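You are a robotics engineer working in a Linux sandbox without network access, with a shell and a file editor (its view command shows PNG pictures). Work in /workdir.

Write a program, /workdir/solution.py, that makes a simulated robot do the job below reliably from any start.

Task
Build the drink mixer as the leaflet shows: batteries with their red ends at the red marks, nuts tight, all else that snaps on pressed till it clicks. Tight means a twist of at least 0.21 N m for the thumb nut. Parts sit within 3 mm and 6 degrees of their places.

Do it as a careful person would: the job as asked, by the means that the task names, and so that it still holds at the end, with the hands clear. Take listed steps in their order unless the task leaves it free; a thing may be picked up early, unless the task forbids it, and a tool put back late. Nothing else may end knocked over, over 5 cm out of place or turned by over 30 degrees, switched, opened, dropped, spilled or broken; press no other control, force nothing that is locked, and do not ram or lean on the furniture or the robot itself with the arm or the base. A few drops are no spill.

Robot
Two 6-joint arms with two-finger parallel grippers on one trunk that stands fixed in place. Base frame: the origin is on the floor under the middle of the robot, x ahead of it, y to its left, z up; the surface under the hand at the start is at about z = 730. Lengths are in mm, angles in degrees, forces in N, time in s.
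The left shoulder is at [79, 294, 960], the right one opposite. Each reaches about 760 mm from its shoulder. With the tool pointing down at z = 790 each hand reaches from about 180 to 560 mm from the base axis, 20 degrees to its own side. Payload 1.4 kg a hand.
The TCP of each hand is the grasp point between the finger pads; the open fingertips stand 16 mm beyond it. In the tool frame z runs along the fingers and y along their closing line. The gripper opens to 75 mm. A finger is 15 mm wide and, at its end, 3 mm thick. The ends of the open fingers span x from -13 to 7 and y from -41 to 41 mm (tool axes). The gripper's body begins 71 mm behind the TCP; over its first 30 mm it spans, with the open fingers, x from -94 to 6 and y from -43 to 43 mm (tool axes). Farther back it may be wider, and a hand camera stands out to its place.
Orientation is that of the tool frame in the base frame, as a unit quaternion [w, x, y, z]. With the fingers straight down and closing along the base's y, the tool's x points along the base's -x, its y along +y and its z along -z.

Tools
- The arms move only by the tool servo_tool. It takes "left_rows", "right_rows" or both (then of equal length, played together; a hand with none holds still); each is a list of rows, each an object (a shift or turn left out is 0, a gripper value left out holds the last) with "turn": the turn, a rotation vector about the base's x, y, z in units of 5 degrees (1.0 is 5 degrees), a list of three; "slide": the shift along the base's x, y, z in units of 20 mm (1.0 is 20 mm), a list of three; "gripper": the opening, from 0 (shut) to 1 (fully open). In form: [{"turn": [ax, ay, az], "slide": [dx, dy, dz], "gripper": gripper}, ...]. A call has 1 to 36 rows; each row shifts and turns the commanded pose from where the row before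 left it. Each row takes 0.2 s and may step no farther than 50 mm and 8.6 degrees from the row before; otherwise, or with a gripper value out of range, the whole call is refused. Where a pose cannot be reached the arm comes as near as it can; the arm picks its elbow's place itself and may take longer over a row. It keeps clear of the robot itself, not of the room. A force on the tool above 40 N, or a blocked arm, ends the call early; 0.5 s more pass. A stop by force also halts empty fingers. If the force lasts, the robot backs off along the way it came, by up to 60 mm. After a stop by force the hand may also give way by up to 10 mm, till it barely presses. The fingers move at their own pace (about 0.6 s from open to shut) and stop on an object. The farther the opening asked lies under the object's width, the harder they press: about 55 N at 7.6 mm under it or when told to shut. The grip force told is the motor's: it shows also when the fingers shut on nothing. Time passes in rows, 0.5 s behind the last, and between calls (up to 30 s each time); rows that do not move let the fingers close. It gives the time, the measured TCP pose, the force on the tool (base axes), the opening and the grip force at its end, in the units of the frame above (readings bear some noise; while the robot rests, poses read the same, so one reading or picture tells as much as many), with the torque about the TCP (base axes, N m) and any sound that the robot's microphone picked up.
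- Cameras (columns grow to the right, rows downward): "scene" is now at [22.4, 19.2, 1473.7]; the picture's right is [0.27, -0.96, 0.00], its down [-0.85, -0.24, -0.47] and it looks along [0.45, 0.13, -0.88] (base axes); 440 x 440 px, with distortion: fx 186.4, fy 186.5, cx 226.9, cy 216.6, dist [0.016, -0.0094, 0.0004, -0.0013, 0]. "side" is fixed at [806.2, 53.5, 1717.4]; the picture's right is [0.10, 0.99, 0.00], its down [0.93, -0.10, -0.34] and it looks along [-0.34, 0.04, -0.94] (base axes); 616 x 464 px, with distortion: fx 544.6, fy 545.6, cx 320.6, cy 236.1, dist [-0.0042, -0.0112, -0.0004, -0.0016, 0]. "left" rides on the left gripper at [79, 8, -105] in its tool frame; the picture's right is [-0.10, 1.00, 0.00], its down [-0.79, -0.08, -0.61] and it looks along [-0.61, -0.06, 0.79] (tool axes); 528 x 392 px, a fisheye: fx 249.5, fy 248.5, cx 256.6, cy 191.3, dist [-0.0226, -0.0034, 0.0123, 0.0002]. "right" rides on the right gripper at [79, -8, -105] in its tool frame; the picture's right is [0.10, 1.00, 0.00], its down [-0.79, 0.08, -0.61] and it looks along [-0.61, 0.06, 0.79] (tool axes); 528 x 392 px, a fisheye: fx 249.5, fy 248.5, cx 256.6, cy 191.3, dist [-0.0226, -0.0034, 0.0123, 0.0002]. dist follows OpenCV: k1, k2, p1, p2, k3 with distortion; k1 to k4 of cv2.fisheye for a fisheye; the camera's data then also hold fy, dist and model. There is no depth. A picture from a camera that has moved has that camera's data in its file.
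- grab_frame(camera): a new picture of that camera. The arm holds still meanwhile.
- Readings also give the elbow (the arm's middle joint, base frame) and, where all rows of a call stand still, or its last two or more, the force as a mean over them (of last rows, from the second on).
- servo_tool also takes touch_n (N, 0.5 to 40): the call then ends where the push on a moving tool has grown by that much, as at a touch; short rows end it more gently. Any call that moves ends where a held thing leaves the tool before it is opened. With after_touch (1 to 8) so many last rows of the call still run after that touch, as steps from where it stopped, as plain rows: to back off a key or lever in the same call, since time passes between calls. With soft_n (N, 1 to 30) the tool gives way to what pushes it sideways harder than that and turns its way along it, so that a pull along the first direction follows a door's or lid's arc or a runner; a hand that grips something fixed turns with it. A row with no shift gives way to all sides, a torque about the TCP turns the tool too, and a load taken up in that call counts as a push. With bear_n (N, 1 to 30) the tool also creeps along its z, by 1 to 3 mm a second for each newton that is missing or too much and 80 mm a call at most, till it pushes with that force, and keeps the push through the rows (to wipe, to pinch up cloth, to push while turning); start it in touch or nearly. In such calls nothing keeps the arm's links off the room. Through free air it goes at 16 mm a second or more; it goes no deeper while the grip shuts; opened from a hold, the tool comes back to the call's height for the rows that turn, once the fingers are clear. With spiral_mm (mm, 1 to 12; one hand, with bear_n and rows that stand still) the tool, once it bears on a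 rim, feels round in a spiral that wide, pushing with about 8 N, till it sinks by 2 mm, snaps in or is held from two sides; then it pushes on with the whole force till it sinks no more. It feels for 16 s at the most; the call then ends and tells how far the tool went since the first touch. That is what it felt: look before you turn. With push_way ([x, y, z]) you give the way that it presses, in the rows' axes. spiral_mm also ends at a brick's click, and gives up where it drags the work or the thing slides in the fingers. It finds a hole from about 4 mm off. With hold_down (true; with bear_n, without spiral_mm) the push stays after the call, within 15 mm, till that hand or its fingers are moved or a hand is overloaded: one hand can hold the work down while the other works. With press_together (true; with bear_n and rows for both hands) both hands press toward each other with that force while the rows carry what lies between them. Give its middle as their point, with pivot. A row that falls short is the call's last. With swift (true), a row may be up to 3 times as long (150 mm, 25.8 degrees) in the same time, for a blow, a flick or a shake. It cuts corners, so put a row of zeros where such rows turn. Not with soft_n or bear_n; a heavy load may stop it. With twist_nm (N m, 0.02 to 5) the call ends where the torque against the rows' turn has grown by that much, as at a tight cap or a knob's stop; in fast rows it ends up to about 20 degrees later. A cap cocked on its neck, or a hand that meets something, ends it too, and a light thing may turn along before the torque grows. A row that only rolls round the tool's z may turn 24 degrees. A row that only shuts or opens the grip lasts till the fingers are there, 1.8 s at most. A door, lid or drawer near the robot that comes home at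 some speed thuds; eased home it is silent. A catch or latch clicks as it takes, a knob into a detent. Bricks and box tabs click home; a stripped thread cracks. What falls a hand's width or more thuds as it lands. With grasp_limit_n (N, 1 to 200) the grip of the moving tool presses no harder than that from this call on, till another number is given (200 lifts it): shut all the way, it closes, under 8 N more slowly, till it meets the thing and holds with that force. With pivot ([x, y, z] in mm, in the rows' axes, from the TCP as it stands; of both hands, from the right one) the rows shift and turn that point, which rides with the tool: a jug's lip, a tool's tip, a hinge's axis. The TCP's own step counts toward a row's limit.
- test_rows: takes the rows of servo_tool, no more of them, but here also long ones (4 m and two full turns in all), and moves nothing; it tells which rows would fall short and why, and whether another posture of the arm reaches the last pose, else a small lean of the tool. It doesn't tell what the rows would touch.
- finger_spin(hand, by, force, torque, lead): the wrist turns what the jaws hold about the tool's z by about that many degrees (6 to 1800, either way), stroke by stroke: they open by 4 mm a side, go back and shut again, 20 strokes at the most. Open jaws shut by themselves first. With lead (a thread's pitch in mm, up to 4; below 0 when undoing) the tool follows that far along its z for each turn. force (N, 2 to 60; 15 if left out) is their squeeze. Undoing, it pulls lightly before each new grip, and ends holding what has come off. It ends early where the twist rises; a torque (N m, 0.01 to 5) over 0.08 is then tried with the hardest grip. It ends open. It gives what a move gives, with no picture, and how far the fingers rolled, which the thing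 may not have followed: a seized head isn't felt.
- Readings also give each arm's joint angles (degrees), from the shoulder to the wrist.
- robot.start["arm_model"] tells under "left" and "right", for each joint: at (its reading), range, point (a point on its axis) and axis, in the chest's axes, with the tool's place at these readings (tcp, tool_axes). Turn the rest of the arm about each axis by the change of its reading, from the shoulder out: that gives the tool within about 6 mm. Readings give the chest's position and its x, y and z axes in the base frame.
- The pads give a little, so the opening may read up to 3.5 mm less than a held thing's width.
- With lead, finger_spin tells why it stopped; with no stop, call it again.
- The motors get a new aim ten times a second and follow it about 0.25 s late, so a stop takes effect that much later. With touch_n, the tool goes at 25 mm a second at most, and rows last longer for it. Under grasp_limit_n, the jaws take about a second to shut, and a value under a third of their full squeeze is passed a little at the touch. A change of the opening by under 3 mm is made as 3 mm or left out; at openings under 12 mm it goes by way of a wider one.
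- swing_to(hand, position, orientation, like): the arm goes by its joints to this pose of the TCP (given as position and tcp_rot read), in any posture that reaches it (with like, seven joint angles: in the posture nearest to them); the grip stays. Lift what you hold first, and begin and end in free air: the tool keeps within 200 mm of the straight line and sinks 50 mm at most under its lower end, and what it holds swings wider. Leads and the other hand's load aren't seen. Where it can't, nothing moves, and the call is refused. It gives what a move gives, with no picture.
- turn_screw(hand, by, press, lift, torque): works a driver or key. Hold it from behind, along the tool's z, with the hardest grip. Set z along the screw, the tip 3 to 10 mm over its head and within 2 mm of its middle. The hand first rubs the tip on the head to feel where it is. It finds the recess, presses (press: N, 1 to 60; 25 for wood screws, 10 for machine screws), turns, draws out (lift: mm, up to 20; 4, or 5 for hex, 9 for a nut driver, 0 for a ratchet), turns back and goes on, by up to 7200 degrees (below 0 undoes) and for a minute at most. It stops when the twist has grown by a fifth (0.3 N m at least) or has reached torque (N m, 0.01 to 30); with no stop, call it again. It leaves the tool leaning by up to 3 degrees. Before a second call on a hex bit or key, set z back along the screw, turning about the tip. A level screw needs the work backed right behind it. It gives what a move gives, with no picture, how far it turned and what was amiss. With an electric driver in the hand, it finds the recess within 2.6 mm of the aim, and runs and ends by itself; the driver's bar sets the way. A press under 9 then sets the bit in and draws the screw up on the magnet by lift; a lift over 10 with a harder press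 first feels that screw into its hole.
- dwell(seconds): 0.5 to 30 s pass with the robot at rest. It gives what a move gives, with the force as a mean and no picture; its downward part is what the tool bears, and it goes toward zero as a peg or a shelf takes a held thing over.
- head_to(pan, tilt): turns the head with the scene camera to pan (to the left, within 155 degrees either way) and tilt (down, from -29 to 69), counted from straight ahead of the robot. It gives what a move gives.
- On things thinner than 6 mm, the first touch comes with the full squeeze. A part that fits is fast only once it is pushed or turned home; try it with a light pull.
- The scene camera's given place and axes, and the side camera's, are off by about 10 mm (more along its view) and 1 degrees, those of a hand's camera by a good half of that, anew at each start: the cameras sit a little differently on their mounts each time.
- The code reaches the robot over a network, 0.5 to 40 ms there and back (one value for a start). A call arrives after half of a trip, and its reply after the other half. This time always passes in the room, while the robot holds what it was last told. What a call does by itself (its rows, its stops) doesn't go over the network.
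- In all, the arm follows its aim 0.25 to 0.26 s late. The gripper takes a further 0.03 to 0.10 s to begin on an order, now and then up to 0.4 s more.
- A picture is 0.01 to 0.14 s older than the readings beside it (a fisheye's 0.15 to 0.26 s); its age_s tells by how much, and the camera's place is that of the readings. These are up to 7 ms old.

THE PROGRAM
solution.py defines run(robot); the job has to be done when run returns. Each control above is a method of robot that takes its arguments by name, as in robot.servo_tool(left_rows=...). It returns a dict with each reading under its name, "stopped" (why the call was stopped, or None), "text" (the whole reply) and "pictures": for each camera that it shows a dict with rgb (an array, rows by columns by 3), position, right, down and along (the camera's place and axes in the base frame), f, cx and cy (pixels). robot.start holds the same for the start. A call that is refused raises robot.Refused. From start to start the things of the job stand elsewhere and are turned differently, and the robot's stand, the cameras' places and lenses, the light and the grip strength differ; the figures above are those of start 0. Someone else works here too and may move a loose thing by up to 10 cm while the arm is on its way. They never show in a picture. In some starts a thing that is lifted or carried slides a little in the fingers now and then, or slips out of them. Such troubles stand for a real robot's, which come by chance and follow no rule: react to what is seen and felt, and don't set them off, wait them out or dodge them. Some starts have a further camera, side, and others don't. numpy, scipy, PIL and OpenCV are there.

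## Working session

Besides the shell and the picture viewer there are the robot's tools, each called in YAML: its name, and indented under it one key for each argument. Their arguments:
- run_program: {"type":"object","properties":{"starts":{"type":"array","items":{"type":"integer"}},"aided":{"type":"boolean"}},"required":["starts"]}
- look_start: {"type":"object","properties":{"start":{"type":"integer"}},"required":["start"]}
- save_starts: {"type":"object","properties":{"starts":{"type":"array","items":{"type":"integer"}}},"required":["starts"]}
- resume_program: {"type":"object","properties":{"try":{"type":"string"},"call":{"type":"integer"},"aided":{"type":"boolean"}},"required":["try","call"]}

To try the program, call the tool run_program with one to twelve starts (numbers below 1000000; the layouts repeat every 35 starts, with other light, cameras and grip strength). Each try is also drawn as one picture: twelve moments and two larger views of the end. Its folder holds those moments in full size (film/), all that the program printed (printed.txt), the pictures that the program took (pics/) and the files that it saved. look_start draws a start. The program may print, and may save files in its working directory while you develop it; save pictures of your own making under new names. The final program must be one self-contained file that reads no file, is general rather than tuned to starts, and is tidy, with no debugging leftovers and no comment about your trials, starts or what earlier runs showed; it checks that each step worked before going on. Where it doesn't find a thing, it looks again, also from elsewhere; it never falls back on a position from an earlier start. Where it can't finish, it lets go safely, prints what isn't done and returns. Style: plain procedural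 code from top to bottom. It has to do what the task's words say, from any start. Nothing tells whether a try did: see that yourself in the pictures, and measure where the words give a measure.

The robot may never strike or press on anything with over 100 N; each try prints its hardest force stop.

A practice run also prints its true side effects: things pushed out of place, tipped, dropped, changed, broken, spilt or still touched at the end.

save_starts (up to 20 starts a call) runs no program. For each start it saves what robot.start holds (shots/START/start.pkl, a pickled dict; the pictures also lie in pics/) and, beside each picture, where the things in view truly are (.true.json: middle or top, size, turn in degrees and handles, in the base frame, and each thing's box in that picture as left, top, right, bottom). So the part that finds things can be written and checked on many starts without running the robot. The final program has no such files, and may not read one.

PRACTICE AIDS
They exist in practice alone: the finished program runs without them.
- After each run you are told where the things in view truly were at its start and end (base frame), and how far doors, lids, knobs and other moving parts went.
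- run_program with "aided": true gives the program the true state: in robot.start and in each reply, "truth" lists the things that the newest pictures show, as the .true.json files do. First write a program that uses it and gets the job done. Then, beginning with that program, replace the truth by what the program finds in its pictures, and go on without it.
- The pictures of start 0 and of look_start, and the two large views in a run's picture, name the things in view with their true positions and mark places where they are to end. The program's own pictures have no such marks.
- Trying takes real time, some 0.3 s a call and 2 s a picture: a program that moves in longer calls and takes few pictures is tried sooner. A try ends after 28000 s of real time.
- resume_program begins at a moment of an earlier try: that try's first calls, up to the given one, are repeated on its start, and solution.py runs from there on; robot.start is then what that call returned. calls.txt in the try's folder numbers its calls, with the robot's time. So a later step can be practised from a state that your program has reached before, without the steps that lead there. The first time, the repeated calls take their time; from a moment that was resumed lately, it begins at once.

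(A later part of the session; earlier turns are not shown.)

View /workdir/runs/055_start362/film.png

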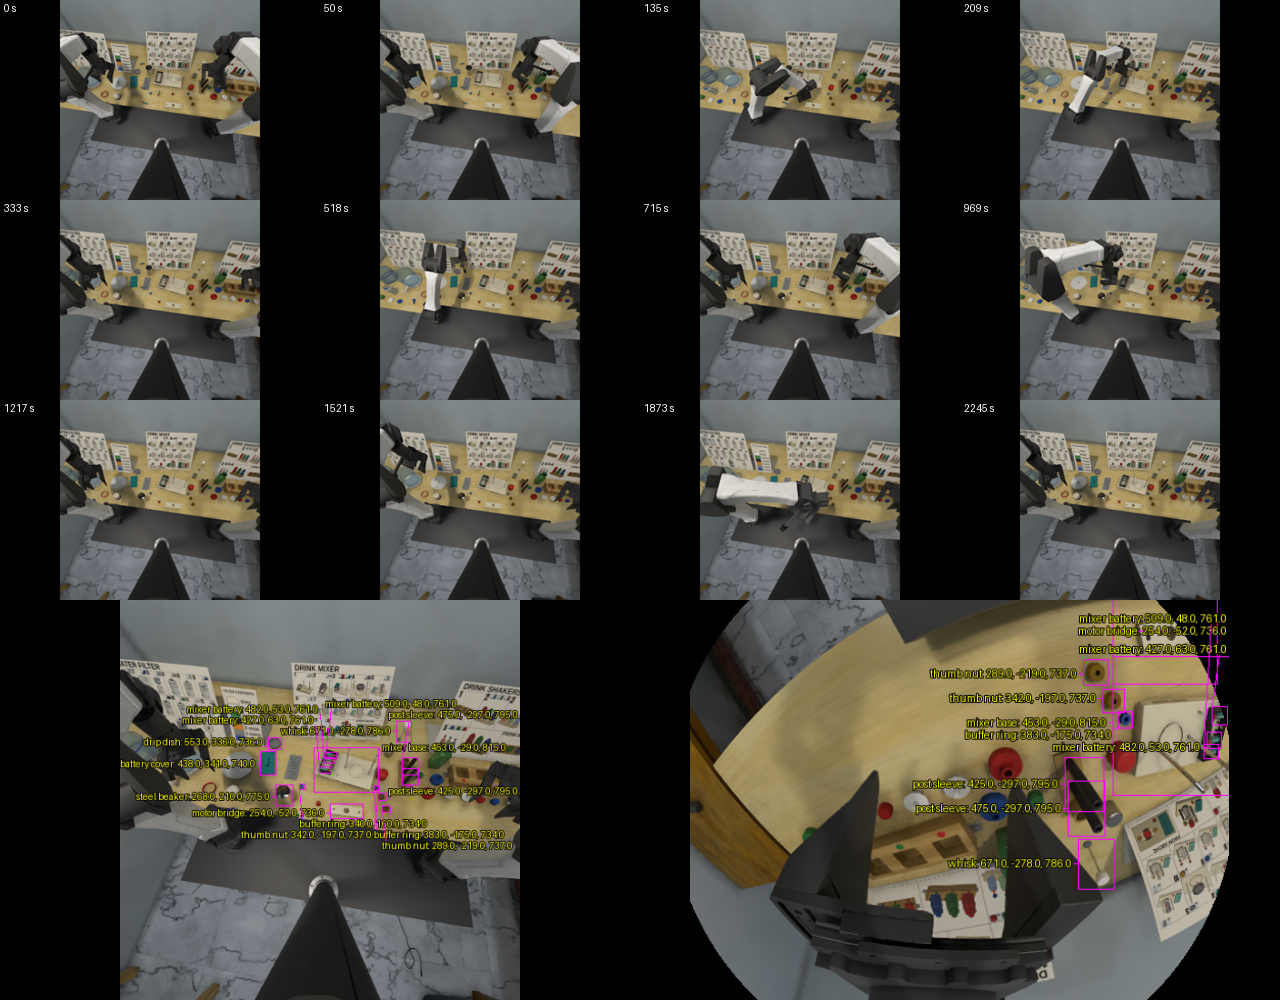

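```bash
cd /workdir && cat src/60_paths.py src/65_holds.py
```

```text
# ---------------------------------------------------------------- keeping clear
# The room is a map of heights. Each margin has its own copy, widened and raised by that much.

CELL, MAP_CORNER, MAP_SIZE = 2.0, np.array([-40.0, -800.0]), (520, 800)
MARGINS = (0, 2, 4, 7, 10, 15, 22)
TIP = surface(finger(1, 0)[:1], 4)
FINGER = surface(finger(1, 0)[1:], 7)
FINGER = FINGER[FINGER[:, 2] < -6]
HAND_BODY = np.vstack([surface(PALM[:1] + CAMERA, 8), surface(PALM[1:], 12)])
MOTOR = surface(WRIST_MOTOR, 9)
SIGHT = np.linspace([79, 0, -105], [12, 0, -8], 40)
BALL = surface([drum(-20, 20, 36)], 22)
LOADS = {kind: surface(shape, 7) for kind, shape in SHAPES.items()}


def cells(points):
    index = ((points[..., :2] - MAP_CORNER) / CELL).astype(int)
    return index[..., 0].clip(0, MAP_SIZE[0] - 1), index[..., 1].clip(0, MAP_SIZE[1] - 1)


def disc(radius):
    steps = np.arange(-int(radius), int(radius) + 1)
    return (np.hypot(steps[:, None], steps) <= radius + 0.01).astype(np.uint8)


def robot_heights():
    """The robot's own beam and shoulders; the arms keep off them by their readings, so these errors are added."""
    x, y = MAP_CORNER[:, None, None] + CELL * np.indices(MAP_SIZE)
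    reads = [(hand, pose([260, side, 780], pointing(0, 0))) for hand in SIDE for side in (0, 250 * SIDE[hand])]
    off = np.max([apply(true_flange(hand, T, state.errors[hand], 0), [0, 0, -80]) - apply(T, [0, 0, -80]) for hand, T in reads], 0)
    beam = (860 + off[2]) * ((x < 164 + off[0]) & (np.abs(y) < 430))
    return np.maximum(beam, 1030 * (np.hypot(x - 60, np.abs(y) - 300) < 55)).astype(np.float32)


def map_clutter(views):
    """The heights of all that is not a known thing, and where the table top is bare.
    Space is free where pictures look through it at the table or at a known thing, or where only known things hide it."""
    x, y = (corner + 2 * CELL * (np.arange(size // 2) + 0.5) for corner, size in zip(MAP_CORNER, MAP_SIZE))
    sights = []
    for view in views:
        wood = cv2.erode(is_wood(view).astype(np.uint8), np.ones((2, 2)))
        sight = np.where(np.isfinite(view["depth"]), view["depth"] + 4, np.where(wood, 1e4, -1))
        sights.append(sight.astype(np.float32) * view["field"] * view["clear"])
    heights = np.full((len(x), len(y)), TABLE + 280, np.float32)
    for z in TABLE + np.array([160, 130, 100, 80, 60, 45, 32, 22, 14, 7, 0]):
        sight, away = np.swapaxes([laid_out(view, sight, x, y, z) for view, sight in zip(views, sights)], 0, 1)
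        heights[((sight > away).sum(0) >= 2) | ((sight > 0).sum(0) >= 3 + 1.5 * (sight < 0).sum(0))] = z
    heights = cv2.resize(ndimage.median_filter(heights, 3), MAP_SIZE[::-1], interpolation=cv2.INTER_NEAREST)
    for thing in state.things:
        heights[footprint(thing, 2)] = TABLE
    bare = cv2.morphologyEx((heights == TABLE).astype(np.uint8), cv2.MORPH_OPEN, disc(4))
    edge = ndimage.median_filter(bare.argmax(0), 151).clip(None, 170)
    heights[np.arange(MAP_SIZE[0])[:, None] < edge + 3] = TABLE
    heights[(heights < TABLE + 25) & (cv2.dilate(robot_heights(), disc(12)) > 0)] = TABLE
    return np.maximum(heights, robot_heights()), (bare > 0) & (np.arange(MAP_SIZE[0])[:, None] > edge)


def trim_clutter(place):
    """The map errs on the safe side; round this place a little is taken off its sides and tops."""
    x, y = MAP_CORNER[:, None, None] + CELL * np.indices(MAP_SIZE)
    trimmed = np.maximum(TABLE + 0.85 * (cv2.erode(state.clutter, disc(2)) - TABLE), robot_heights())
    state.clutter = np.where(np.hypot(x - place[0], y - place[1]) < 120, trimmed, state.clutter)


def footprint(thing, margin, T=None):
    covered = np.zeros(MAP_SIZE, np.uint8)
    i, j = cells(apply(thing["T"] if T is None else T, LOADS[thing["kind"]]))
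    cv2.fillConvexPoly(covered, cv2.convexHull(np.c_[j, i]), 1)
    return cv2.dilate(covered, disc(margin / CELL)) > 0


def all_but(*without):
    return [thing for thing in state.things if not any(thing is other for other in without)]


def grounded(kind, T):
    """This pose, raised if the part would reach into the table."""
    return raised(T, max(0, TABLE + 0.3 - apply(T, LOADS[kind])[:, 2].min()) if kind != "base" else 0)


def room(*without, also=()):
    """The height maps of all that stands about, save these things."""
    heights = state.clutter.copy()
    for thing in [*all_but(*without), *also]:
        points = apply(thing["T"], SKINS[thing["kind"]])
        np.maximum.at(heights, cells(points), points[:, 2].astype(np.float32))
    return np.array([cv2.dilate(heights, disc(margin / CELL)) + 0.7 * margin for margin in MARGINS])


def joints(hand, T):
    """The true joint angles for a true pose."""
    return inverse(hand, inv(state.foot[hand]) @ T)


def elbow_bend(hand, q):
    return q[2] - state.offsets[hand][2]


def joint_slack(hand, q):
    """How many degrees the joints have left; the elbow is kept from going straight."""
    return min(joint_room(q - state.offsets[hand]), elbow_bend(hand, q) - 27)


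def arm(hand, q):
    """The tool's pose and points along the middle of the arm, from the elbow to the fingers."""
    T, places, axes = forward(hand, q)
    hand_points = apply(T, [(-44, 0, -120), (-60, 0, -75), (-10, 30, -75), (-10, -30, -75), (-10, 0, -20), (80, 0, -105)])
    spine = np.vstack([np.linspace(places[2], places[3], 6), places[4], apply(T, [-44, 0, -205]), places[4] + 60 * SIDE[hand] * axes[4], hand_points])
    return state.foot[hand] @ T, apply(state.foot[hand], spine)


def margin_of(maps, points):
    i, j = cells(points)
    passed = (points[:, 2] > maps[:, i, j]).all(1)
    return MARGINS[passed.sum() - 1] if passed[0] else -1


def clearances(hand, q, width, maps):
    """How far the fingertips, and how far the rest of the arm, keep from the room."""
    T, spine = arm(hand, q)
    tips, fingers = (apply(T, np.vstack([half + [0, width / 2, 0], half * [1, -1, 1] - [0, width / 2, 0]])) for half in (TIP, FINGER))
    outward, up = unit(spine[8] - spine[6]), unit(spine[5] - spine[6])
    motor = apply(pose(spine[6], np.c_[up, np.cross(outward, up), outward]), MOTOR)
    rest = np.vstack([fingers, apply(T, HAND_BODY), motor, (spine[3:8, None] + BALL).reshape(-1, 3)])
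    return margin_of(maps, tips) if tips[:, 2].min() > TABLE else -1, min(margin_of(maps, rest), 2 * (rest[:, 2].min() - TABLE))


def clearance(hand, q, width, maps, load, other):
    """How far the arm, and the points of its load, keep from the room and from the other arm's spine."""
    T, spine = arm(hand, q)
    ends = apply(T, np.vstack([[0, 0, 16]] + ([] if load is None else [load])))
    return min(*clearances(hand, q, width, maps), margin_of(maps, ends), ends[:, 2].min() - TABLE, norm(spine[:, None] - other).min() - 95)


def spine_of(hand):
    return arm(hand, joints(hand, tool(hand)))[1]


def swing(hand, first, last):
    """Joint angles on the straight way between two postures, about 15 mm of the hand's travel apart."""
    return np.linspace(first, last, math.ceil(norm((last - first) * [9, 8, 7, 4, 3, 2]) / 15) + 2)


def route(hand, goal, maps, width, load):
    """Postures that lead to the goal well clear of everything, or None."""
    start, other = tool(hand), spine_of(OTHER[hand])
    ends = [joints(hand, start), joints(hand, goal)]
    limits = JOINT_LOW + state.offsets[hand] + [3, 3, 10, 3, 3, 3], JOINT_HIGH + state.offsets[hand] - 3
    tight = [(T[:3, 3], clearance(hand, q, width, maps, load, other)) for T, q in zip((start, goal), ends)]
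    homes = [pose([x, y * SIDE[hand], z], pointing(0, tilt)) for x, y, z, tilt in
             ((300, 300, 1010, 0), (380, 150, 1050, 25), (420, 300, 1080, 35), (380, 450, 1040, 20))]
    for T in (start, goal):
        back = -rot([0, 0, bearing(hand, T[:3, 3])])[:, 0]
        steps = [UP * up + back * inward for up, inward in ((50, 0), (110, 0), (110, 70), (190, 30), (190, 130), (20, 90), (280, 110))]
        homes += [shifted(T, step) for step in steps + [-70 * T[:3, 2]]]
    stops = ends + [joints(hand, T).clip(*limits) for T in homes]
    lengths = np.array([[len(swing(hand, a, b)) + 3.0 for b in stops] for a in stops])
    for margin in (22, 15, 10, 4):
        costs, checked = lengths.copy(), set()
        while True:
            total, before = sparse.csgraph.dijkstra(costs, indices=1, return_predecessors=True)
            if total[0] > 1e5:
                break
            chain = [0]
            while chain[-1] != 1:
                chain.append(before[chain[-1]])
            for a, b in zip(chain, chain[1:]):
                if (a, b) not in checked and not all(
                        clearance(hand, q, width, maps, load, other) >=
                        min([margin] + [max(0, norm(arm(hand, q)[0][:3, 3] - at) - 25) / 4 + least - 3 for at, least in tight])
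                        for q in swing(hand, stops[a], stops[b])):
                    costs[a, b] = costs[b, a] = 1e6
                    break
                checked.add((a, b))
            else:
                return [stops[k] for k in chain]
    return None


def back_out(hand):
    """Takes the hand straight up to where it last came in from free air."""
    relax(hand)
    rise = state.way_out[hand] - tool(hand)[2, 3]
    if rise > 6:
        follow(hand, [raised(tool(hand), rise)], 10)
    state.way_out[hand] = 0


def withdraw(hand, maps):
    """Feels a short way out of a tight spot, upward or back along the fingers, whichever leaves more room."""
    T = tool(hand)
    ways = [[shifted(T, way * length) for length in (10, 25, 40, 60)] for way in (UP, unit(UP - T[:3, 2]), -T[:3, 2])]
    best = max(ways, key=lambda way: sum(sum(clearances(hand, joints(hand, step), state.width[hand], maps)) for step in way))
    follow(hand, best, 10, touch_n=8)


def travel(hand, goal, maps=None):
    """Takes the hand, and what it holds, through free air to the goal."""
    back_out(hand)
    held = state.held if hand == state.hand else None
    load = held and apply(inv(held["G"]), LOADS[held["kind"]])
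    maps = room(held) if maps is None else maps
    for _ in range(4):
        stops = route(hand, goal, maps, state.width[hand], load)
        if stops is None:
            withdraw(hand, maps)
            continue
        rows, last = [], state.read[hand]
        for first, then in zip(stops, stops[1:]):
            path = [as_read(hand, arm(hand, q)[0]) for q in swing(hand, first, then)[::-2][::-1]]
            rows += rows_along(last, path, 40) + [{}]
            last = path[-1]
        servo(hand, rows + [{}] * 3)
        state.aim[hand] = state.read[hand]
        if state.reply["stopped"]:
            raise Trouble("stopped on the way")
        if norm(gap(tool(hand), goal)[0]) < 15:
            state.way_out[hand] = goal[2, 3]
            return
    raise Trouble("no clear way")


def park(hand):
    if norm(gap(tool(hand), mirrored(hand, *PARK))[0]) > 30:
        travel(hand, mirrored(hand, *PARK))


def work_with(hand, width):
    """Parks the other hand and sets this one's empty fingers, where they have room, to a width."""
    park(OTHER[hand])
    back_out(hand)
    state.hand, maps, q = hand, room(), joints(hand, tool(hand))
    if min(min(clearances(hand, q, passed, maps)) for passed in np.linspace(state.width[hand], width, 6)) < 4:
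        park(hand)
    jaws(hand, width)
# ---------------------------------------------------------------- ways to hold and to seat the parts

ANY_TURN = range(0, 360, 15)
TILTS = (-40, -30, -20, -10, 0, 10, 20, 28, 35, 42, 48, 52)


def hold(point, width, depth, tilt, heading=0, frame=np.eye(3), seats=True, past=9, risk=0):
    """A way to hold a part: the tool's pose in the part's frame. The fingers reach so deep below the point or, from the side, so far past it."""
    R = pointing(0, tilt)
    outline = np.array([(6, 0, -60), (6, 0, 16), (-7, 0, 16), (-19, 0, 0), (-38, 0, -22)]) @ R.T
    level = outline[:, 2].min() + depth
    cuts = [a + (b - a) * (level - a[2]) / (b[2] - a[2]) for a, b in zip(outline, outline[1:]) if (a[2] - level) * (b[2] - level) < 0]
    pinch = (cuts[0] + cuts[-1]) / 2 @ R if tilt < 60 else np.array([-1.5, 0, 16 - past])
    R = frame @ pointing(heading, tilt)
    return {"G": pose(point - R @ pinch, R), "pinch": pinch, "width": width, "tilt": abs(tilt), "seats": seats, "risk": risk}


HOLDS = {
    "base": [hold((-86, y, 37), 58, 7, tilt, heading) for y in (-30, 0, 30) for tilt in TILTS[3:] for heading in (90, -90)],
    "battery": [hold((0, 0, -0.3), 13.7, 4, tilt, heading, LYING.T) for heading in (0, 180) for tilt in (-42, -32, -22, -10, 0, 10, 22, 32, 42, 48, 52)]
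               + [hold((0, 0, 0), 49, 4, tilt, heading, LYING.T, False) for heading in (90, -90) for tilt in TILTS],
    "knob": [hold((0, 0, 8), 20.8, 5, tilt) for tilt in TILTS] + [hold((0, 0, 10), 20.8, 3.5, 55), hold((7, 0, 8), 20.8, 5, -38, seats=False)],
    "cover": [hold((0, 0, 14), width, 5, tilt, heading) for width, heading in ((11.2, 90), (42, 0)) for tilt in TILTS],
    "dish": [hold((0, y, 9), 2, 3.5, tilt) for y in (-29.2, 29.2) for tilt in (*TILTS[3:], 54)],
    "beaker": [hold((0, 0, 84), 58, 5, tilt, risk=15 * (tilt < 20)) for tilt in (*TILTS, 57, 63, 69, 75, 80)],
    "sleeve": [hold((0, 0, z), 17.4, 12, tilt) for z in (75, 95) for tilt in (*TILTS[3:], 57, 63, 69, 75, 81)]
              + [hold((0, 0, 85), 17.4, 12, tilt, seats=False, past=4.5) for tilt in (63, 72, 81)],
    "bridge": [hold((x, 0, 7), 43.6, 5, tilt) for x in (-30, 0, 30) for tilt in TILTS]
              + [hold((x, 0, 9), 56.5, 3.5, tilt, 90, seats=False) for x in (-39.5, 39.5) for tilt in TILTS[4:]],
    "ring": [hold((0, 0, 4.8), 21.2, 3.3, tilt) for tilt in TILTS],
    "nut": [hold((0, 0, 8), 27.2, 5, tilt) for tilt in TILTS] + [hold((7, 0, 8), 27.2, 5, -38, seats=False)],
    "whisk": [hold((0, 0, 106), 28.6, 4, tilt) for tilt in (*TILTS, 57, 63, 69, 75)]
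             + [hold((-7.5, 0, 100.7), 20, 4, 0, heading, LYING.T, False) for heading in (90, -90)],
    "motor": [hold((0, 0, 28), 39.2, 8, tilt) for tilt in TILTS] + [hold((0, 0, 34), 39.2, 5, tilt) for tilt in (57, 62)],
    "cap": [hold((0, 0, 20), 47.8, 8, tilt) for tilt in TILTS] + [hold((0, 0, 24), 47.8, 5, 57), hold((-3, 0, 26), 47.8, 3.5, 61)],
}
TURNS = {"base": (0,), "battery": (0,), "cover": (0, 180), "bridge": (0, 180)}
PICK_LIFT = {"sleeve": 90, "motor": 50, "cap": 50}
HOVER = 22
ROOM_TO_OPEN = 14


def fitting(places, entry, steepest=75, snaps=False, spare=8, R=np.eye(3)):
    """How a part goes on: its seats on the base, how far above them it meets its guide, the most the
    fingers may tilt, whether it snaps, and how much wider the fingers may open there."""
    return SimpleNamespace(seats=[pose(place, R) for place in places], entry=entry, steepest=steepest, snaps=snaps, spare=spare)


LEAFLET = {
    "battery": fitting([(-86, y, 31) for y in SLOTS], 16.5, 32, True, 3.5, LYING),
    "knob": fitting([(-26, -50, 24.5)], 8.5, 35, True),
    "cover": fitting([(-86, 0, 38)], 5, 35, True, 10),
    "dish": fitting([(50, 0, 24)], 4),
    "beaker": fitting([(50, 0, 29)], 7.5, spare=13),
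    "sleeve": fitting([(-4, 0, 24), (104, 0, 24)], 146, 48),
    "bridge": fitting([(50, 0, 138)], 32),
    "ring": fitting([(-4, 0, 150), (104, 0, 150)], 20),
    "nut": fitting([(-4, 0, 166), (104, 0, 166)], 4),
    "whisk": fitting([(50, 0, 50)], 100, 52),
    "motor": fitting([(50, 0, 150)], 12, 28, True),
    "cap": fitting([(50, 0, 162)], 28, 28, True),
}


def ease(hand, T, width, maps, lift, seat=False):
    """How comfortably the hand comes straight down to this pose; below 0 if it cannot. A seat has room for the fingertips."""
    if reach(hand, T[:3, 3]) > 790:
        return -1
    postures = [joints(hand, T)]
    if joint_slack(hand, postures[0]) < 2:
        return -1
    postures.append(joints(hand, raised(T, lift)))
    slack = min(joint_slack(hand, q) for q in postures)
    if slack < 2:
        return -1
    postures += [joints(hand, raised(T, up)) for up in np.arange(20, lift - 10, 25)]
    tips, rest = 22, 22
    for q in postures:
        tips, rest = np.minimum((tips, rest), clearances(hand, q, width, maps))
        if (tips < 0 and not seat) or rest < 2:
            return -1
    tilt = tilt_of(T @ pose(R=DOWN))
    space = min(rest, 15) - 2 * max(7 - rest, 0) + 0.8 * min(tips, 7) + 0.6 * min(slack, 16)
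    bend = min(elbow_bend(hand, q) for q in postures)
    space -= 3 * max(0, 34 - bend) + (max(0, 42 - bend) if seat else 7 * (margin_of(maps, apply(T, SIGHT)) < 0))
    return max(12 + space - 0.1 * tilt - 0.1 * max(tilt - 30, 0) - 25 * min(abs(T[2, 1]), 0.2), 0)


def lift_at(kind, T):
    """How far straight up a part is taken from this pose to be free, also of a guide that it sits on."""
    seats = [the_base()["T"] @ seat for seat in LEAFLET[kind].seats] if kind in LEAFLET else []
    guides = [seat[2, 3] + LEAFLET[kind].entry + HOVER - T[2, 3] for seat in seats if norm(gap(seat, T)[0][:2]) < 9 and T[2, 3] > seat[2, 3] - 9]
    return max([PICK_LIFT.get(kind, 45)] + guides)


def ways_to(kind, T, maps, among=None, seat=False):
    """For each hand and hold that can reach a part at this pose: the ease, and the best turn about the part's axis."""
    lift, spare = (LEAFLET[kind].entry + HOVER, LEAFLET[kind].spare) if seat else (lift_at(kind, T), ROOM_TO_OPEN)
    T, ways = grounded(kind, T), {}
    for hand, n in [(hand, n) for hand in SIDE for n in range(len(HOLDS[kind]))] if among is None else among:
        grip = HOLDS[kind][n]
        if not seat or (grip["seats"] and grip["tilt"] <= LEAFLET[kind].steepest):
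            widths = [min(grip["width"] + spare, 75)] + [grip["width"]] * (kind == "battery" and not seat)
            level = [turn for turn in TURNS.get(kind, ANY_TURN) if abs((T @ yawed(turn) @ grip["G"])[2, 1]) < 0.3]
            best = max(((min(ease(hand, T @ yawed(turn) @ grip["G"], width, maps, lift, seat) for width in widths), turn) for turn in level), default=[-1])
            if best[0] >= 0:
                ways[hand, n] = best
    return ways
```

```bash
cd /workdir && cat src/50_survey.py src/70_looking.py; ls runs/055_start362/ ; ls runs/055_start362/pics | tail -5; wc -l runs/055_start362/calls.txt
```

```text
# ---------------------------------------------------------------- the survey

# The left hand's poses, high over the table, as x, y, z, heading, tilt and roll; the right hand mirrors them.
SURVEY = [(250, 330, 950, 5, -8, 0), (330, 470, 960, 15, 12, -25), (450, 420, 965, 15, 22, 35), (470, 270, 960, 0, 28, -5),
          (400, 230, 940, -10, 0, -60), (300, 200, 940, -15, -5, 60), (480, 130, 965, -20, 26, 30), (440, 10, 960, -35, 20, -35),
          (330, 0, 945, -45, 8, 20), (240, 90, 945, -40, -12, -30), (330, 150, 990, -20, 15, 5), (400, 330, 935, 5, 5, 75)]
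PARK = (230, 430, 980, 30, 0, 0)


def mirrored(hand, x, y, z, heading, tilt, roll):
    s = SIDE[hand]
    return pose([x, y * s, z], pointing(heading * s, tilt, roll * s))


def survey_pictures(hand):
    views = []
    for place in SURVEY:
        follow(hand, [mirrored(hand, *place)] * 2)
        views.append(raw_picture(hand))
    follow(hand, [mirrored(hand, *PARK)])
    mounts = np.array([inv(view["read"]) @ view["T"] for view in views])
    state.given_mount[hand] = pose(mounts[:, :3, 3].mean(0), Rotation.from_matrix(mounts[:, :3, :3]).mean().as_matrix())
    table = np.stack(np.meshgrid(np.arange(200, 560, 10.0), np.arange(-350, 350, 10.0), [TABLE]), -1).reshape(-1, 3)
    backdrop = np.percentile([view["rgb"] for view in views], 75, axis=0).astype(np.float32)
    clear = backdrop.mean(2) > 0.6 * np.median(backdrop[:140, 150:380])
    seen = [sample(view["rgb"], pixels)[sample(clear.astype(np.float32), pixels) > 0.99] for view in views for pixels in [project(view, table)]]
    state.clear[hand], state.wood[hand] = clear, np.median(np.vstack(seen), 0).astype(np.float32)
    for view in views:
        view.update(mount=state.given_mount[hand], read=view["T"] @ inv(state.given_mount[hand]), clear=clear)
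        develop(view, [])
    return views, develop(dict(views[0], rgb=backdrop), [])


def survey():
    """Pictures of the whole table, from which the arms' errors and the fingers' places are worked out."""
    for hand in SIDE:
        jaws(hand, 75)
        follow(hand, [mirrored(hand, *PARK)])
    taken = {hand: survey_pictures(hand) for hand in SIDE}
    views = taken["left"][0] + taken["right"][0]
    errors = calibrate(views)
    for hand, (own, backdrop) in taken.items():
        backdrop["T"] = step_pose(errors[hand][18:]) @ state.given_mount[hand]
        fingers, _ = fit(finger_tips(hand, 75), pose(), [backdrop], [3, 3, 3, 0.5, 0.5, 1.5], spans=(8, 6, 4, 3, 2, 1.5, 1.5))
        state.errors[hand] = np.r_[errors[hand][:18], fingers[:3, 3], rotvec(fingers)]
        state.mount[hand] = inv(fingers) @ backdrop["T"]
        state.foot[hand] = foot_pose(hand, errors[hand])
        state.offsets[hand] = joint_errors(hand, np.array([0, 60, 70, 30, 90, 0]), errors[hand], 0)
        for view in own:
            view["hands"] = [(gripper(75), view["T"] @ inv(state.mount[hand]))]
    return views
# ---------------------------------------------------------------- keeping track of the parts

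FIRM = ("sleeve", "bridge", "motor")
TUBES = ("sleeve", "beaker")


def the_base():
    return state.things[0]


def mounted(*kinds):
    return [thing for thing in state.things if "seat" in thing and (thing["kind"] in kinds or not kinds)]


def loose(*kinds):
    return [thing for thing in state.things if "seat" not in thing and thing["kind"] in (kinds or LEAFLET)]


def free_seats(kind):
    return [seat for seat in LEAFLET[kind].seats if not any(norm(part["seat"][:2, 3] - seat[:2, 3]) < 9 for part in mounted(kind))]


def snaps_due():
    return sum(LEAFLET[part["kind"]].snaps for part in mounted())


def put_base(T):
    the_base()["T"] = T
    for part in mounted():
        part["T"] = T @ part["seat"]


def times_at(places, place):
    return sum(norm(other[:2] - place[:2]) < 25 for other in places)


def take_stock(views):
    """Finds the base and all parts that are not yet on it, and maps the rest of the room."""
    fitted, known = mounted(), []
    add_depth(views, [])
    for kind, count in COUNTS.items():
        wanted = count - len(mounted(kind))
        seats = [known[0]["T"] @ seat for seat in free_seats(kind)] if kind in state.handled and known else []
        found = search(kind, views, known, wanted, [thing["T"] for thing in loose(kind)], seats) if wanted else []
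        trace("found", kind, *["%.2f@%d,%d,%d" % (t["score"], *t["T"][:3, 3]) for t in found[:wanted + 1]])  #D
        found = [thing for thing in found[:wanted] if thing["score"] > (0.15 if kind == "base" else 0.28)]
        if kind == "base":
            if not found:
                raise Trouble("the base is not to be seen")
            for part in fitted:
                part["T"] = found[0]["T"] @ part["seat"]
            found += fitted + loose("peg")
        known += found
        add_depth(views, found)
    state.things = known
    state.clutter, state.bare = map_clutter(views)
    for n, place in enumerate(state.cramped):
        if times_at(state.cramped[:n], place):
            trim_clutter(place)


def close_ups(place, maps):
    """Hands and poses, in a ring high over a place, from which it is seen past the fingers."""
    hand = min(SIDE, key=lambda hand: reach(hand, place))
    for around in range(0, 360, 60):
        spot = np.r_[place[:2], 950] + 160 * rot([0, 0, around])[:, 0]
        heading = bearing(hand, spot)
        poses = [pose(spot, pointing(heading, tilt, wrap(around - heading - 90, 180))) for tilt in (0, 15, 30)]
        best = max(poses, key=lambda T: ease(hand, T, 75, maps, 0))
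        if ease(hand, best, 75, maps, 0) > 30 and reach(hand, spot) > 170:
            yield hand, best


def look_around():
    """New pictures of the whole table, from above all that has been built, and more of them round the part last worked on."""
    views, maps = [], room()
    extra = list(close_ups(state.focus["T"][:3, 3], maps)) if state.focus else []
    for hand in SIDE:
        work_with(hand, 75)
        poses = [mirrored(hand, x, y, z + 35, heading, tilt + 6, roll) for x, y, z, heading, tilt, roll in SURVEY]
        for T in poses + [T for owner, T in extra if owner == hand]:
            try:
                travel(hand, T, maps)
            except Trouble:
                continue
            views.append(dict(picture(hand), clear=state.clear[hand]))
    return views


def look(hand):
    """A close picture; what the hand holds hides part of it."""
    view = picture(hand)
    if state.held:
        state.held["T"] = view["tool"] @ inv(state.held["G"])
        view["hands"].append((SHAPES[state.held["kind"]], state.held["T"]))
    return view


def moved(piece, by):
    if "planes" in piece:
        return hull(piece["corners"] + by)
    return dict(piece, low=piece["low"] + by[2], high=piece["high"] + by[2], at=piece["at"] + by * [1, 1, 0])


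def likeliest(fits, bonus=0.08):
    """The best of some fits; the first, made from where the thing should be, has a head start."""
    return max(fits, key=lambda result: result[1] + bonus * (result is fits[0]))


def refit_base(view, radius=10):
    """Fits the base, with the parts that sit on it without play, to a close picture."""
    T, firm = the_base()["T"], mounted(*FIRM)
    shape = SHAPES["base"] + [moved(piece, part["seat"][:3, 3]) for part in firm for piece in SHAPES[part["kind"]]]
    others = shapes_near(all_but(the_base(), state.held, *firm), T[:3, 3])
    slid = slide_onto(shape, yawed(yaw_of(T), [*T[:2, 3], TABLE]), [view], radius, others)
    T, match = likeliest([fit(shape, start, [view], [3, 3, 1.5, 0.6, 0.6, 2], others, spans=coarse + SPANS)
                          for start, coarse in ((T, ()), (slid, ()), (slid, (8, 6)))], 0.03)
    trace("  base", *gap(the_base()["T"], T), "m %.2f" % match)  #D
    if match < 0.27:
        raise Trouble("the base is not where it was")
    put_base(T)


def refit(thing, views, radius=7):
    """Fits a loose part to close pictures, unless something hides most of it. The last picture has to show that it is
    still there; less is asked where it was missed before and then found again."""
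    kind, T = thing["kind"], thing["T"]
    if kind == "base":
        return refit_base(views[-1])
    shape, others, view, fits = SHAPES[kind], shapes_near(all_but(thing), T[:3, 3]), views[-1], []
    if len(shown_edges(shape, T, view, others)[0]) < 0.55 * len(shown_edges(shape, T, view, [])[0]):
        return
    for start in (T, slide_onto(shape, T, views, radius, others)):
        middle = pose(apply(start, MIDDLES[kind]))
        placed = fit(shape, start, views, leeway(kind), others, middle)[0]
        fits.append((placed, fit(shape, placed, [view], leeway(kind), others, middle, SPANS[-2:])[1]))
    T, match = likeliest(fits, 0.12 * (len(views) > 1))
    colour, trust = paint_match(kind, T, [view], others), 0.6 ** times_at(state.missed, thing["T"][:3, 3])
    trace("  fit", kind, *gap(thing["T"], T), "m %.2f c %.2f v %d" % (match, colour, len(views)), "(%.2f %.2f)" % (fits[0][1], fits[1][1]))  #D
    needed = (0.3 if kind in ("beaker", "whisk") else 0.42) * (len(views) == 1)
    if (match < 0.14 * trust and colour < 0.4) or match + np.clip(colour, 0, 0.3) < needed * trust:
        state.missed.append(thing["T"][:3, 3])
        raise Trouble(f"the {kind} is not where it was")
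    thing["T"] = T


def is_holding(hand):
    width = state.held["grip"]["width"]
    return max(width - 3.5, 0.6) < state.width[hand] < width + 3.5


def check_hold(hand, lifted=True):
    """Takes a picture and corrects where the part sits in the fingers: they push it level as they shut; later it may slide down or swing."""
    thing = state.held
    if not is_holding(hand):
        raise Trouble(f"the {thing['kind']} is not in the fingers")
    view = look(hand)
    closing = view["tool"][:3, 1]
    frame = yawed(np.degrees(np.arctan2(-closing[0], closing[1])), apply(view["tool"], thing["grip"]["pinch"]))
    spread = [0.3, 0.7, 1.5, 0.7, 0.5 if thing["kind"] in TUBES else 3, 0.7] if lifted else [1, 1, 0.3, 0.7, 1, 1]
    others = shapes_near(all_but(thing), frame[:3, 3])
    shape, views = SHAPES[thing["kind"]], [dict(view, hands=view["hands"][:2])]
    fits = [fit(shape, raised(thing["T"], -drop), views, spread, others, frame) for drop in ((0, 4, 8, 12) if lifted else (0,))]
    for swing in (-9, 9) if lifted and thing["kind"] in TUBES else ():
        T, match = fit(shape, frame @ pose(R=rot([0, swing, 0])) @ inv(frame) @ thing["T"], views, spread[:4] + [3, 0.7], others, frame)
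        fits.append((T, match - 0.1))
    T, match = likeliest(fits)
    trace("  in hand", *gap(inv(frame) @ thing["T"], inv(frame) @ T), "m", *["%.2f" % f[1] for f in fits])  #D
    if match > 0.15:
        thing["T"], thing["G"] = T, inv(T) @ view["tool"]
    return view


def sits_at(thing, seat, view):
    """Whether a picture shows the part in its seat, or beside a shallow one; its pose is set to what is seen."""
    refit_base(view)
    kind, T = thing["kind"], the_base()["T"] @ seat
    others = shapes_near(all_but(thing), T[:3, 3])
    frame = pose(apply(T, MIDDLES[kind]))
    starts = [T] + [slide_onto(SHAPES[kind], T, [view], 8, others)] * (LEAFLET[kind].entry < 19)
    fits = [fit(SHAPES[kind], start, [view], [2, 2, 0.7, 1, 1, 2], others, frame) for start in starts]
    thing["T"], match = likeliest(fits, 0.15)
    shift, turn = gap(inv(the_base()["T"]) @ T, inv(the_base()["T"]) @ thing["T"])
    trace("  SITS", kind, shift, turn, "m", *["%.2f" % f[1] for f in fits], "c %.2f" % paint_match(kind, thing["T"], [view], others))  #D
    return match > {"sleeve": 0.31, "beaker": 0.24}.get(kind, 0.15) and norm(shift) < 3.5
calls.txt
film
film.png
pics
printed.txt
solution.py
993_left.png
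995_left.json
995_left.png
998_left.json
998_left.png
1091 runs/055_start362/calls.txt
```

```bash
cd /workdir && cat dev/hooks.py && ls dev && sed -n 1,200p src/45_robot.py | head -80; ls runs/054_start349/ck | head -3
```

```text
import pickle, os, time, glob, traceback
np.set_printoptions(precision=1,suppress=True,linewidth=220)
DEV=SimpleNamespace(out=None,log=None,shots=[],resume={},stop=None,probe=(),t0=time.time(),troubles=0,most=3)
class Stop(BaseException): pass
class Rec:
    def __init__(s,robot,n=0): s.r=robot; s.start=robot.start; s.Refused=robot.Refused; s.n=n
    def __getattr__(s,n):
        def f(**k):
            r=getattr(s.r,n)(**k); s.n+=1
            x=' | '.join(l for l in r['text'].split('\n') if l.startswith(('heard','stopped')) or 'out of reach' in l)
            if x: trace('   !',x[:170])
            if n=='servo_tool':
                if DEV.log is None: DEV.log=open('servo.txt','w',buffering=1)
                for h in SIDE:
                    rows=k.get(h+'_rows')
                    if rows: print(s.n,h[0],len(rows),20*np.sum([x.get('slide',[0,0,0]) for x in rows],0),5*np.sum([x.get('turn',[0,0,0]) for x in rows],0),'->',np.array(r[h+'_position']),np.array(r[h+'_joint angles']),np.array(r[h+'_wrist_force']),r[h+'_gripper_width'],'%.1f'%r['t'],file=DEV.log)
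            if r.get('truth'): DEV.truth=r['truth']
            return r
        return f
def trace(*a):
    if DEV.out is None: DEV.out=open('trace.txt','w',buffering=1)
    print(getattr(state.robot,'n',0),*a,file=DEV.out)
def part_at(hand,seat):
    T=inv(the_base()['T'])@tool(hand)@inv(state.held['G']); s,t=gap(seat,T)
    return '%s %s F%s'%(s,t,np.array(state.reply[hand+'_wrist_force']))
def slim(v): return {k:x for k,x in v.items() if k not in('colour','field','depth',*PAINTS)}
def flush_shots():
    for s in DEV.shots:
        os.makedirs('looks',exist_ok=True); pickle.dump((s[0],s[1],[dict(t) for t in state.things]),open('looks/%04d.pkl'%s[0],'wb'))
    DEV.shots=[]
_look=look
def look(hand):
    flush_shots(); v=_look(hand); DEV.shots.append((state.robot.n,slim(v))); return v
_take_stock=take_stock
def take_stock(views):
    flush_shots(); os.makedirs('ck',exist_ok=True); pickle.dump([slim(v) for v in views],open('ck/views%04d.pkl'%state.robot.n,'wb')); _take_stock(views)
def checkpoint_now():
    flush_shots(); d={k:v for k,v in vars(state).items() if k!='robot'}; d['reply']=dict(d['reply'],pictures={})
    os.makedirs('ck',exist_ok=True); pickle.dump(d,open('ck/%04d.pkl'%state.robot.n,'wb')); trace('CK %ds cpu %ds'%(time.time()-DEV.t0,time.process_time()))
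    if DEV.stop and DEV.stop(): raise Stop
def trace_trouble(t):
    flush_shots(); trace('TROUBLE',t,'@',*[f.name for f in traceback.extract_tb(t.__traceback__)[1:]]); DEV.troubles+=1
    if DEV.troubles>DEV.most: raise Stop
def rel_truth(*names):
    r=state.robot.grab_frame(camera='side' if 'side' in state.robot.start['pictures'] else 'scene'); tr=r.get('truth')
    if not tr: return
    tr=tr['things'] if isinstance(tr,dict) else tr
    b=[t for t in tr if t['name']=='mixer base'][0]; B=yawed(b['yaw'],[*b['centre'][:2],730])
    trace('  truth',[(t['name'],apply(inv(B),t['centre']).round(1).tolist(),t['tilt']) for t in tr if any(n in t['name'] for n in names) and norm(np.array(t['centre'][:2])-b['centre'][:2])<135])
def resume(robot,fn):
    vars(state).update(pickle.load(open(fn,'rb'))); state.robot=Rec(robot,int(os.path.basename(fn)[:4])); note(robot.start); state.aim=dict(state.read)
def run(robot):
    try:
        if DEV.resume: resume(robot,DEV.resume)
        else: begin(Rec(robot))
        build()
    except Stop: print('stopped for a look')
    finally: flush_shots(); trace('END %ds cpu %ds'%(time.time()-DEV.t0,time.process_time()))
all.sh
armv.py
b1.py
b2.py
bf.py
bk.py
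bk2.py
bt.py
bundle.py
cm.py
dims.py
dry.py
dry2.py
dry3.py
dry4.py
e1.py
e10.py
e2.py
e3.py
e4.py
e5.py
e6.py
e7.py
e8.py
e9.py
ed.py
el.py
exp_head.py
f1.py
geo.py
hooks.py
js.py
kin.py
lay.py
layouts.py
lb.py
lib.py
lk.py
ly.py
m1.py
mk.sh
p1.py
pk.py
poses2.pkl
sc.py
sfm.py
sl.py
stock.py
sv.py
t.py
t.sh
t1.py
t2.py
t3.py
t4.py
t5.py
t6.py
t7.py
t8.py
t9.py
things2.pkl
tops.py
ts.py
v6c.pkl
vw.py
w2.py
why.py
x1.py
x2.py
x_pop.py
# ---------------------------------------------------------------- the robot

state = SimpleNamespace(robot=None, reply=None, read={}, aim={}, width={}, play={"left": 0.0, "right": 0.0},
                        errors={"left": np.zeros(24), "right": np.zeros(24)}, mount={}, given_mount={}, wood={},
                        foot={}, offsets={}, clear={}, way_out={"left": 0, "right": 0}, snaps=0,
                        things=[], clutter=None, bare=None, hand=None, held=None, focus=None,
                        failed=[], missed=[], cramped=[], handled=set())


class Trouble(Exception):
    """A step did not go as it should."""


def note(reply):
    for hand in SIDE:
        w, x, y, z = reply[hand + "_tcp_rot"]
        T = pose(reply[hand + "_position"], Rotation.from_quat([x, y, z, w]).as_matrix())
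        swing = inverse(hand, T)[0] - inverse(hand, state.read.get(hand, T))[0]
        state.play[hand] = np.clip(state.play[hand] + swing / 0.15, -1, 1)
        state.read[hand], state.width[hand] = T, reply[hand + "_gripper_width"]
    state.reply = reply
    listen(reply)
    return reply


def listen(reply):
    """Counts the snap joints that hold: one that comes undone pops."""
    heard = " ".join(line for line in reply["text"].splitlines() if "heard" in line)
    state.snaps += heard.count("snap") + heard.count("click") - heard.count("pop")


def tool(hand):
    """Where the hand's TCP truly is."""
    return true_flange(hand, state.read[hand], state.errors[hand], state.play[hand])


def as_read(hand, T):
    return read_flange(hand, T, state.errors[hand], state.play[hand])


def row(shift=(0, 0, 0), turn=(0, 0, 0)):
    return {"slide": [float(v) / 20 for v in shift], "turn": [float(v) / 5 for v in turn]}


def rows_along(start, path, pace):
    """Rows that lead through these poses, at most pace mm each."""
    rows = []
    for goal in path:
        shift, turn = gap(start, goal)
        count = math.ceil(max(norm(shift) / pace, norm(turn) / 8, 1e-6))
        rows += [row(shift / count, turn / count)] * count
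        start = goal
    return rows


def servo(hand, rows, **options):
    """Plays rows and keeps track of the commanded pose. Tells whether they ran to their end."""
    for first in range(0, len(rows), 36):
        reply = note(state.robot.servo_tool(**{hand + "_rows": rows[first:first + 36]}, **options))
        if reply["stopped"] or "out of reach" in reply["text"]:
            state.aim[hand] = state.read[hand]
            if state.held and "left the tool" in reply["text"]:
                raise Trouble(f"the {state.held['kind']} slipped out of the fingers")
            return False
        for step in rows[first:first + 36]:
            aim = state.aim.get(hand, state.read[hand])
            state.aim[hand] = pose(aim[:3, 3] + 20 * np.array(step.get("slide", 0)), rot(5 * np.array(step.get("turn", [0, 0, 0]))) @ aim[:3, :3])
    return True


def steer(hand, path, pace=5, **options):
    """Commands the hand along these poses, whatever holds it back."""
    return servo(hand, rows_along(state.aim[hand], [as_read(hand, T) for T in path], pace) + [{}], **options)


def follow(hand, path, pace=35, **options):
    """Moves a free hand from where it is along these poses."""
    state.aim[hand] = state.read[hand]
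    return steer(hand, path, pace, **options)

0054.pkl
0085.pkl
0152.pkl
```

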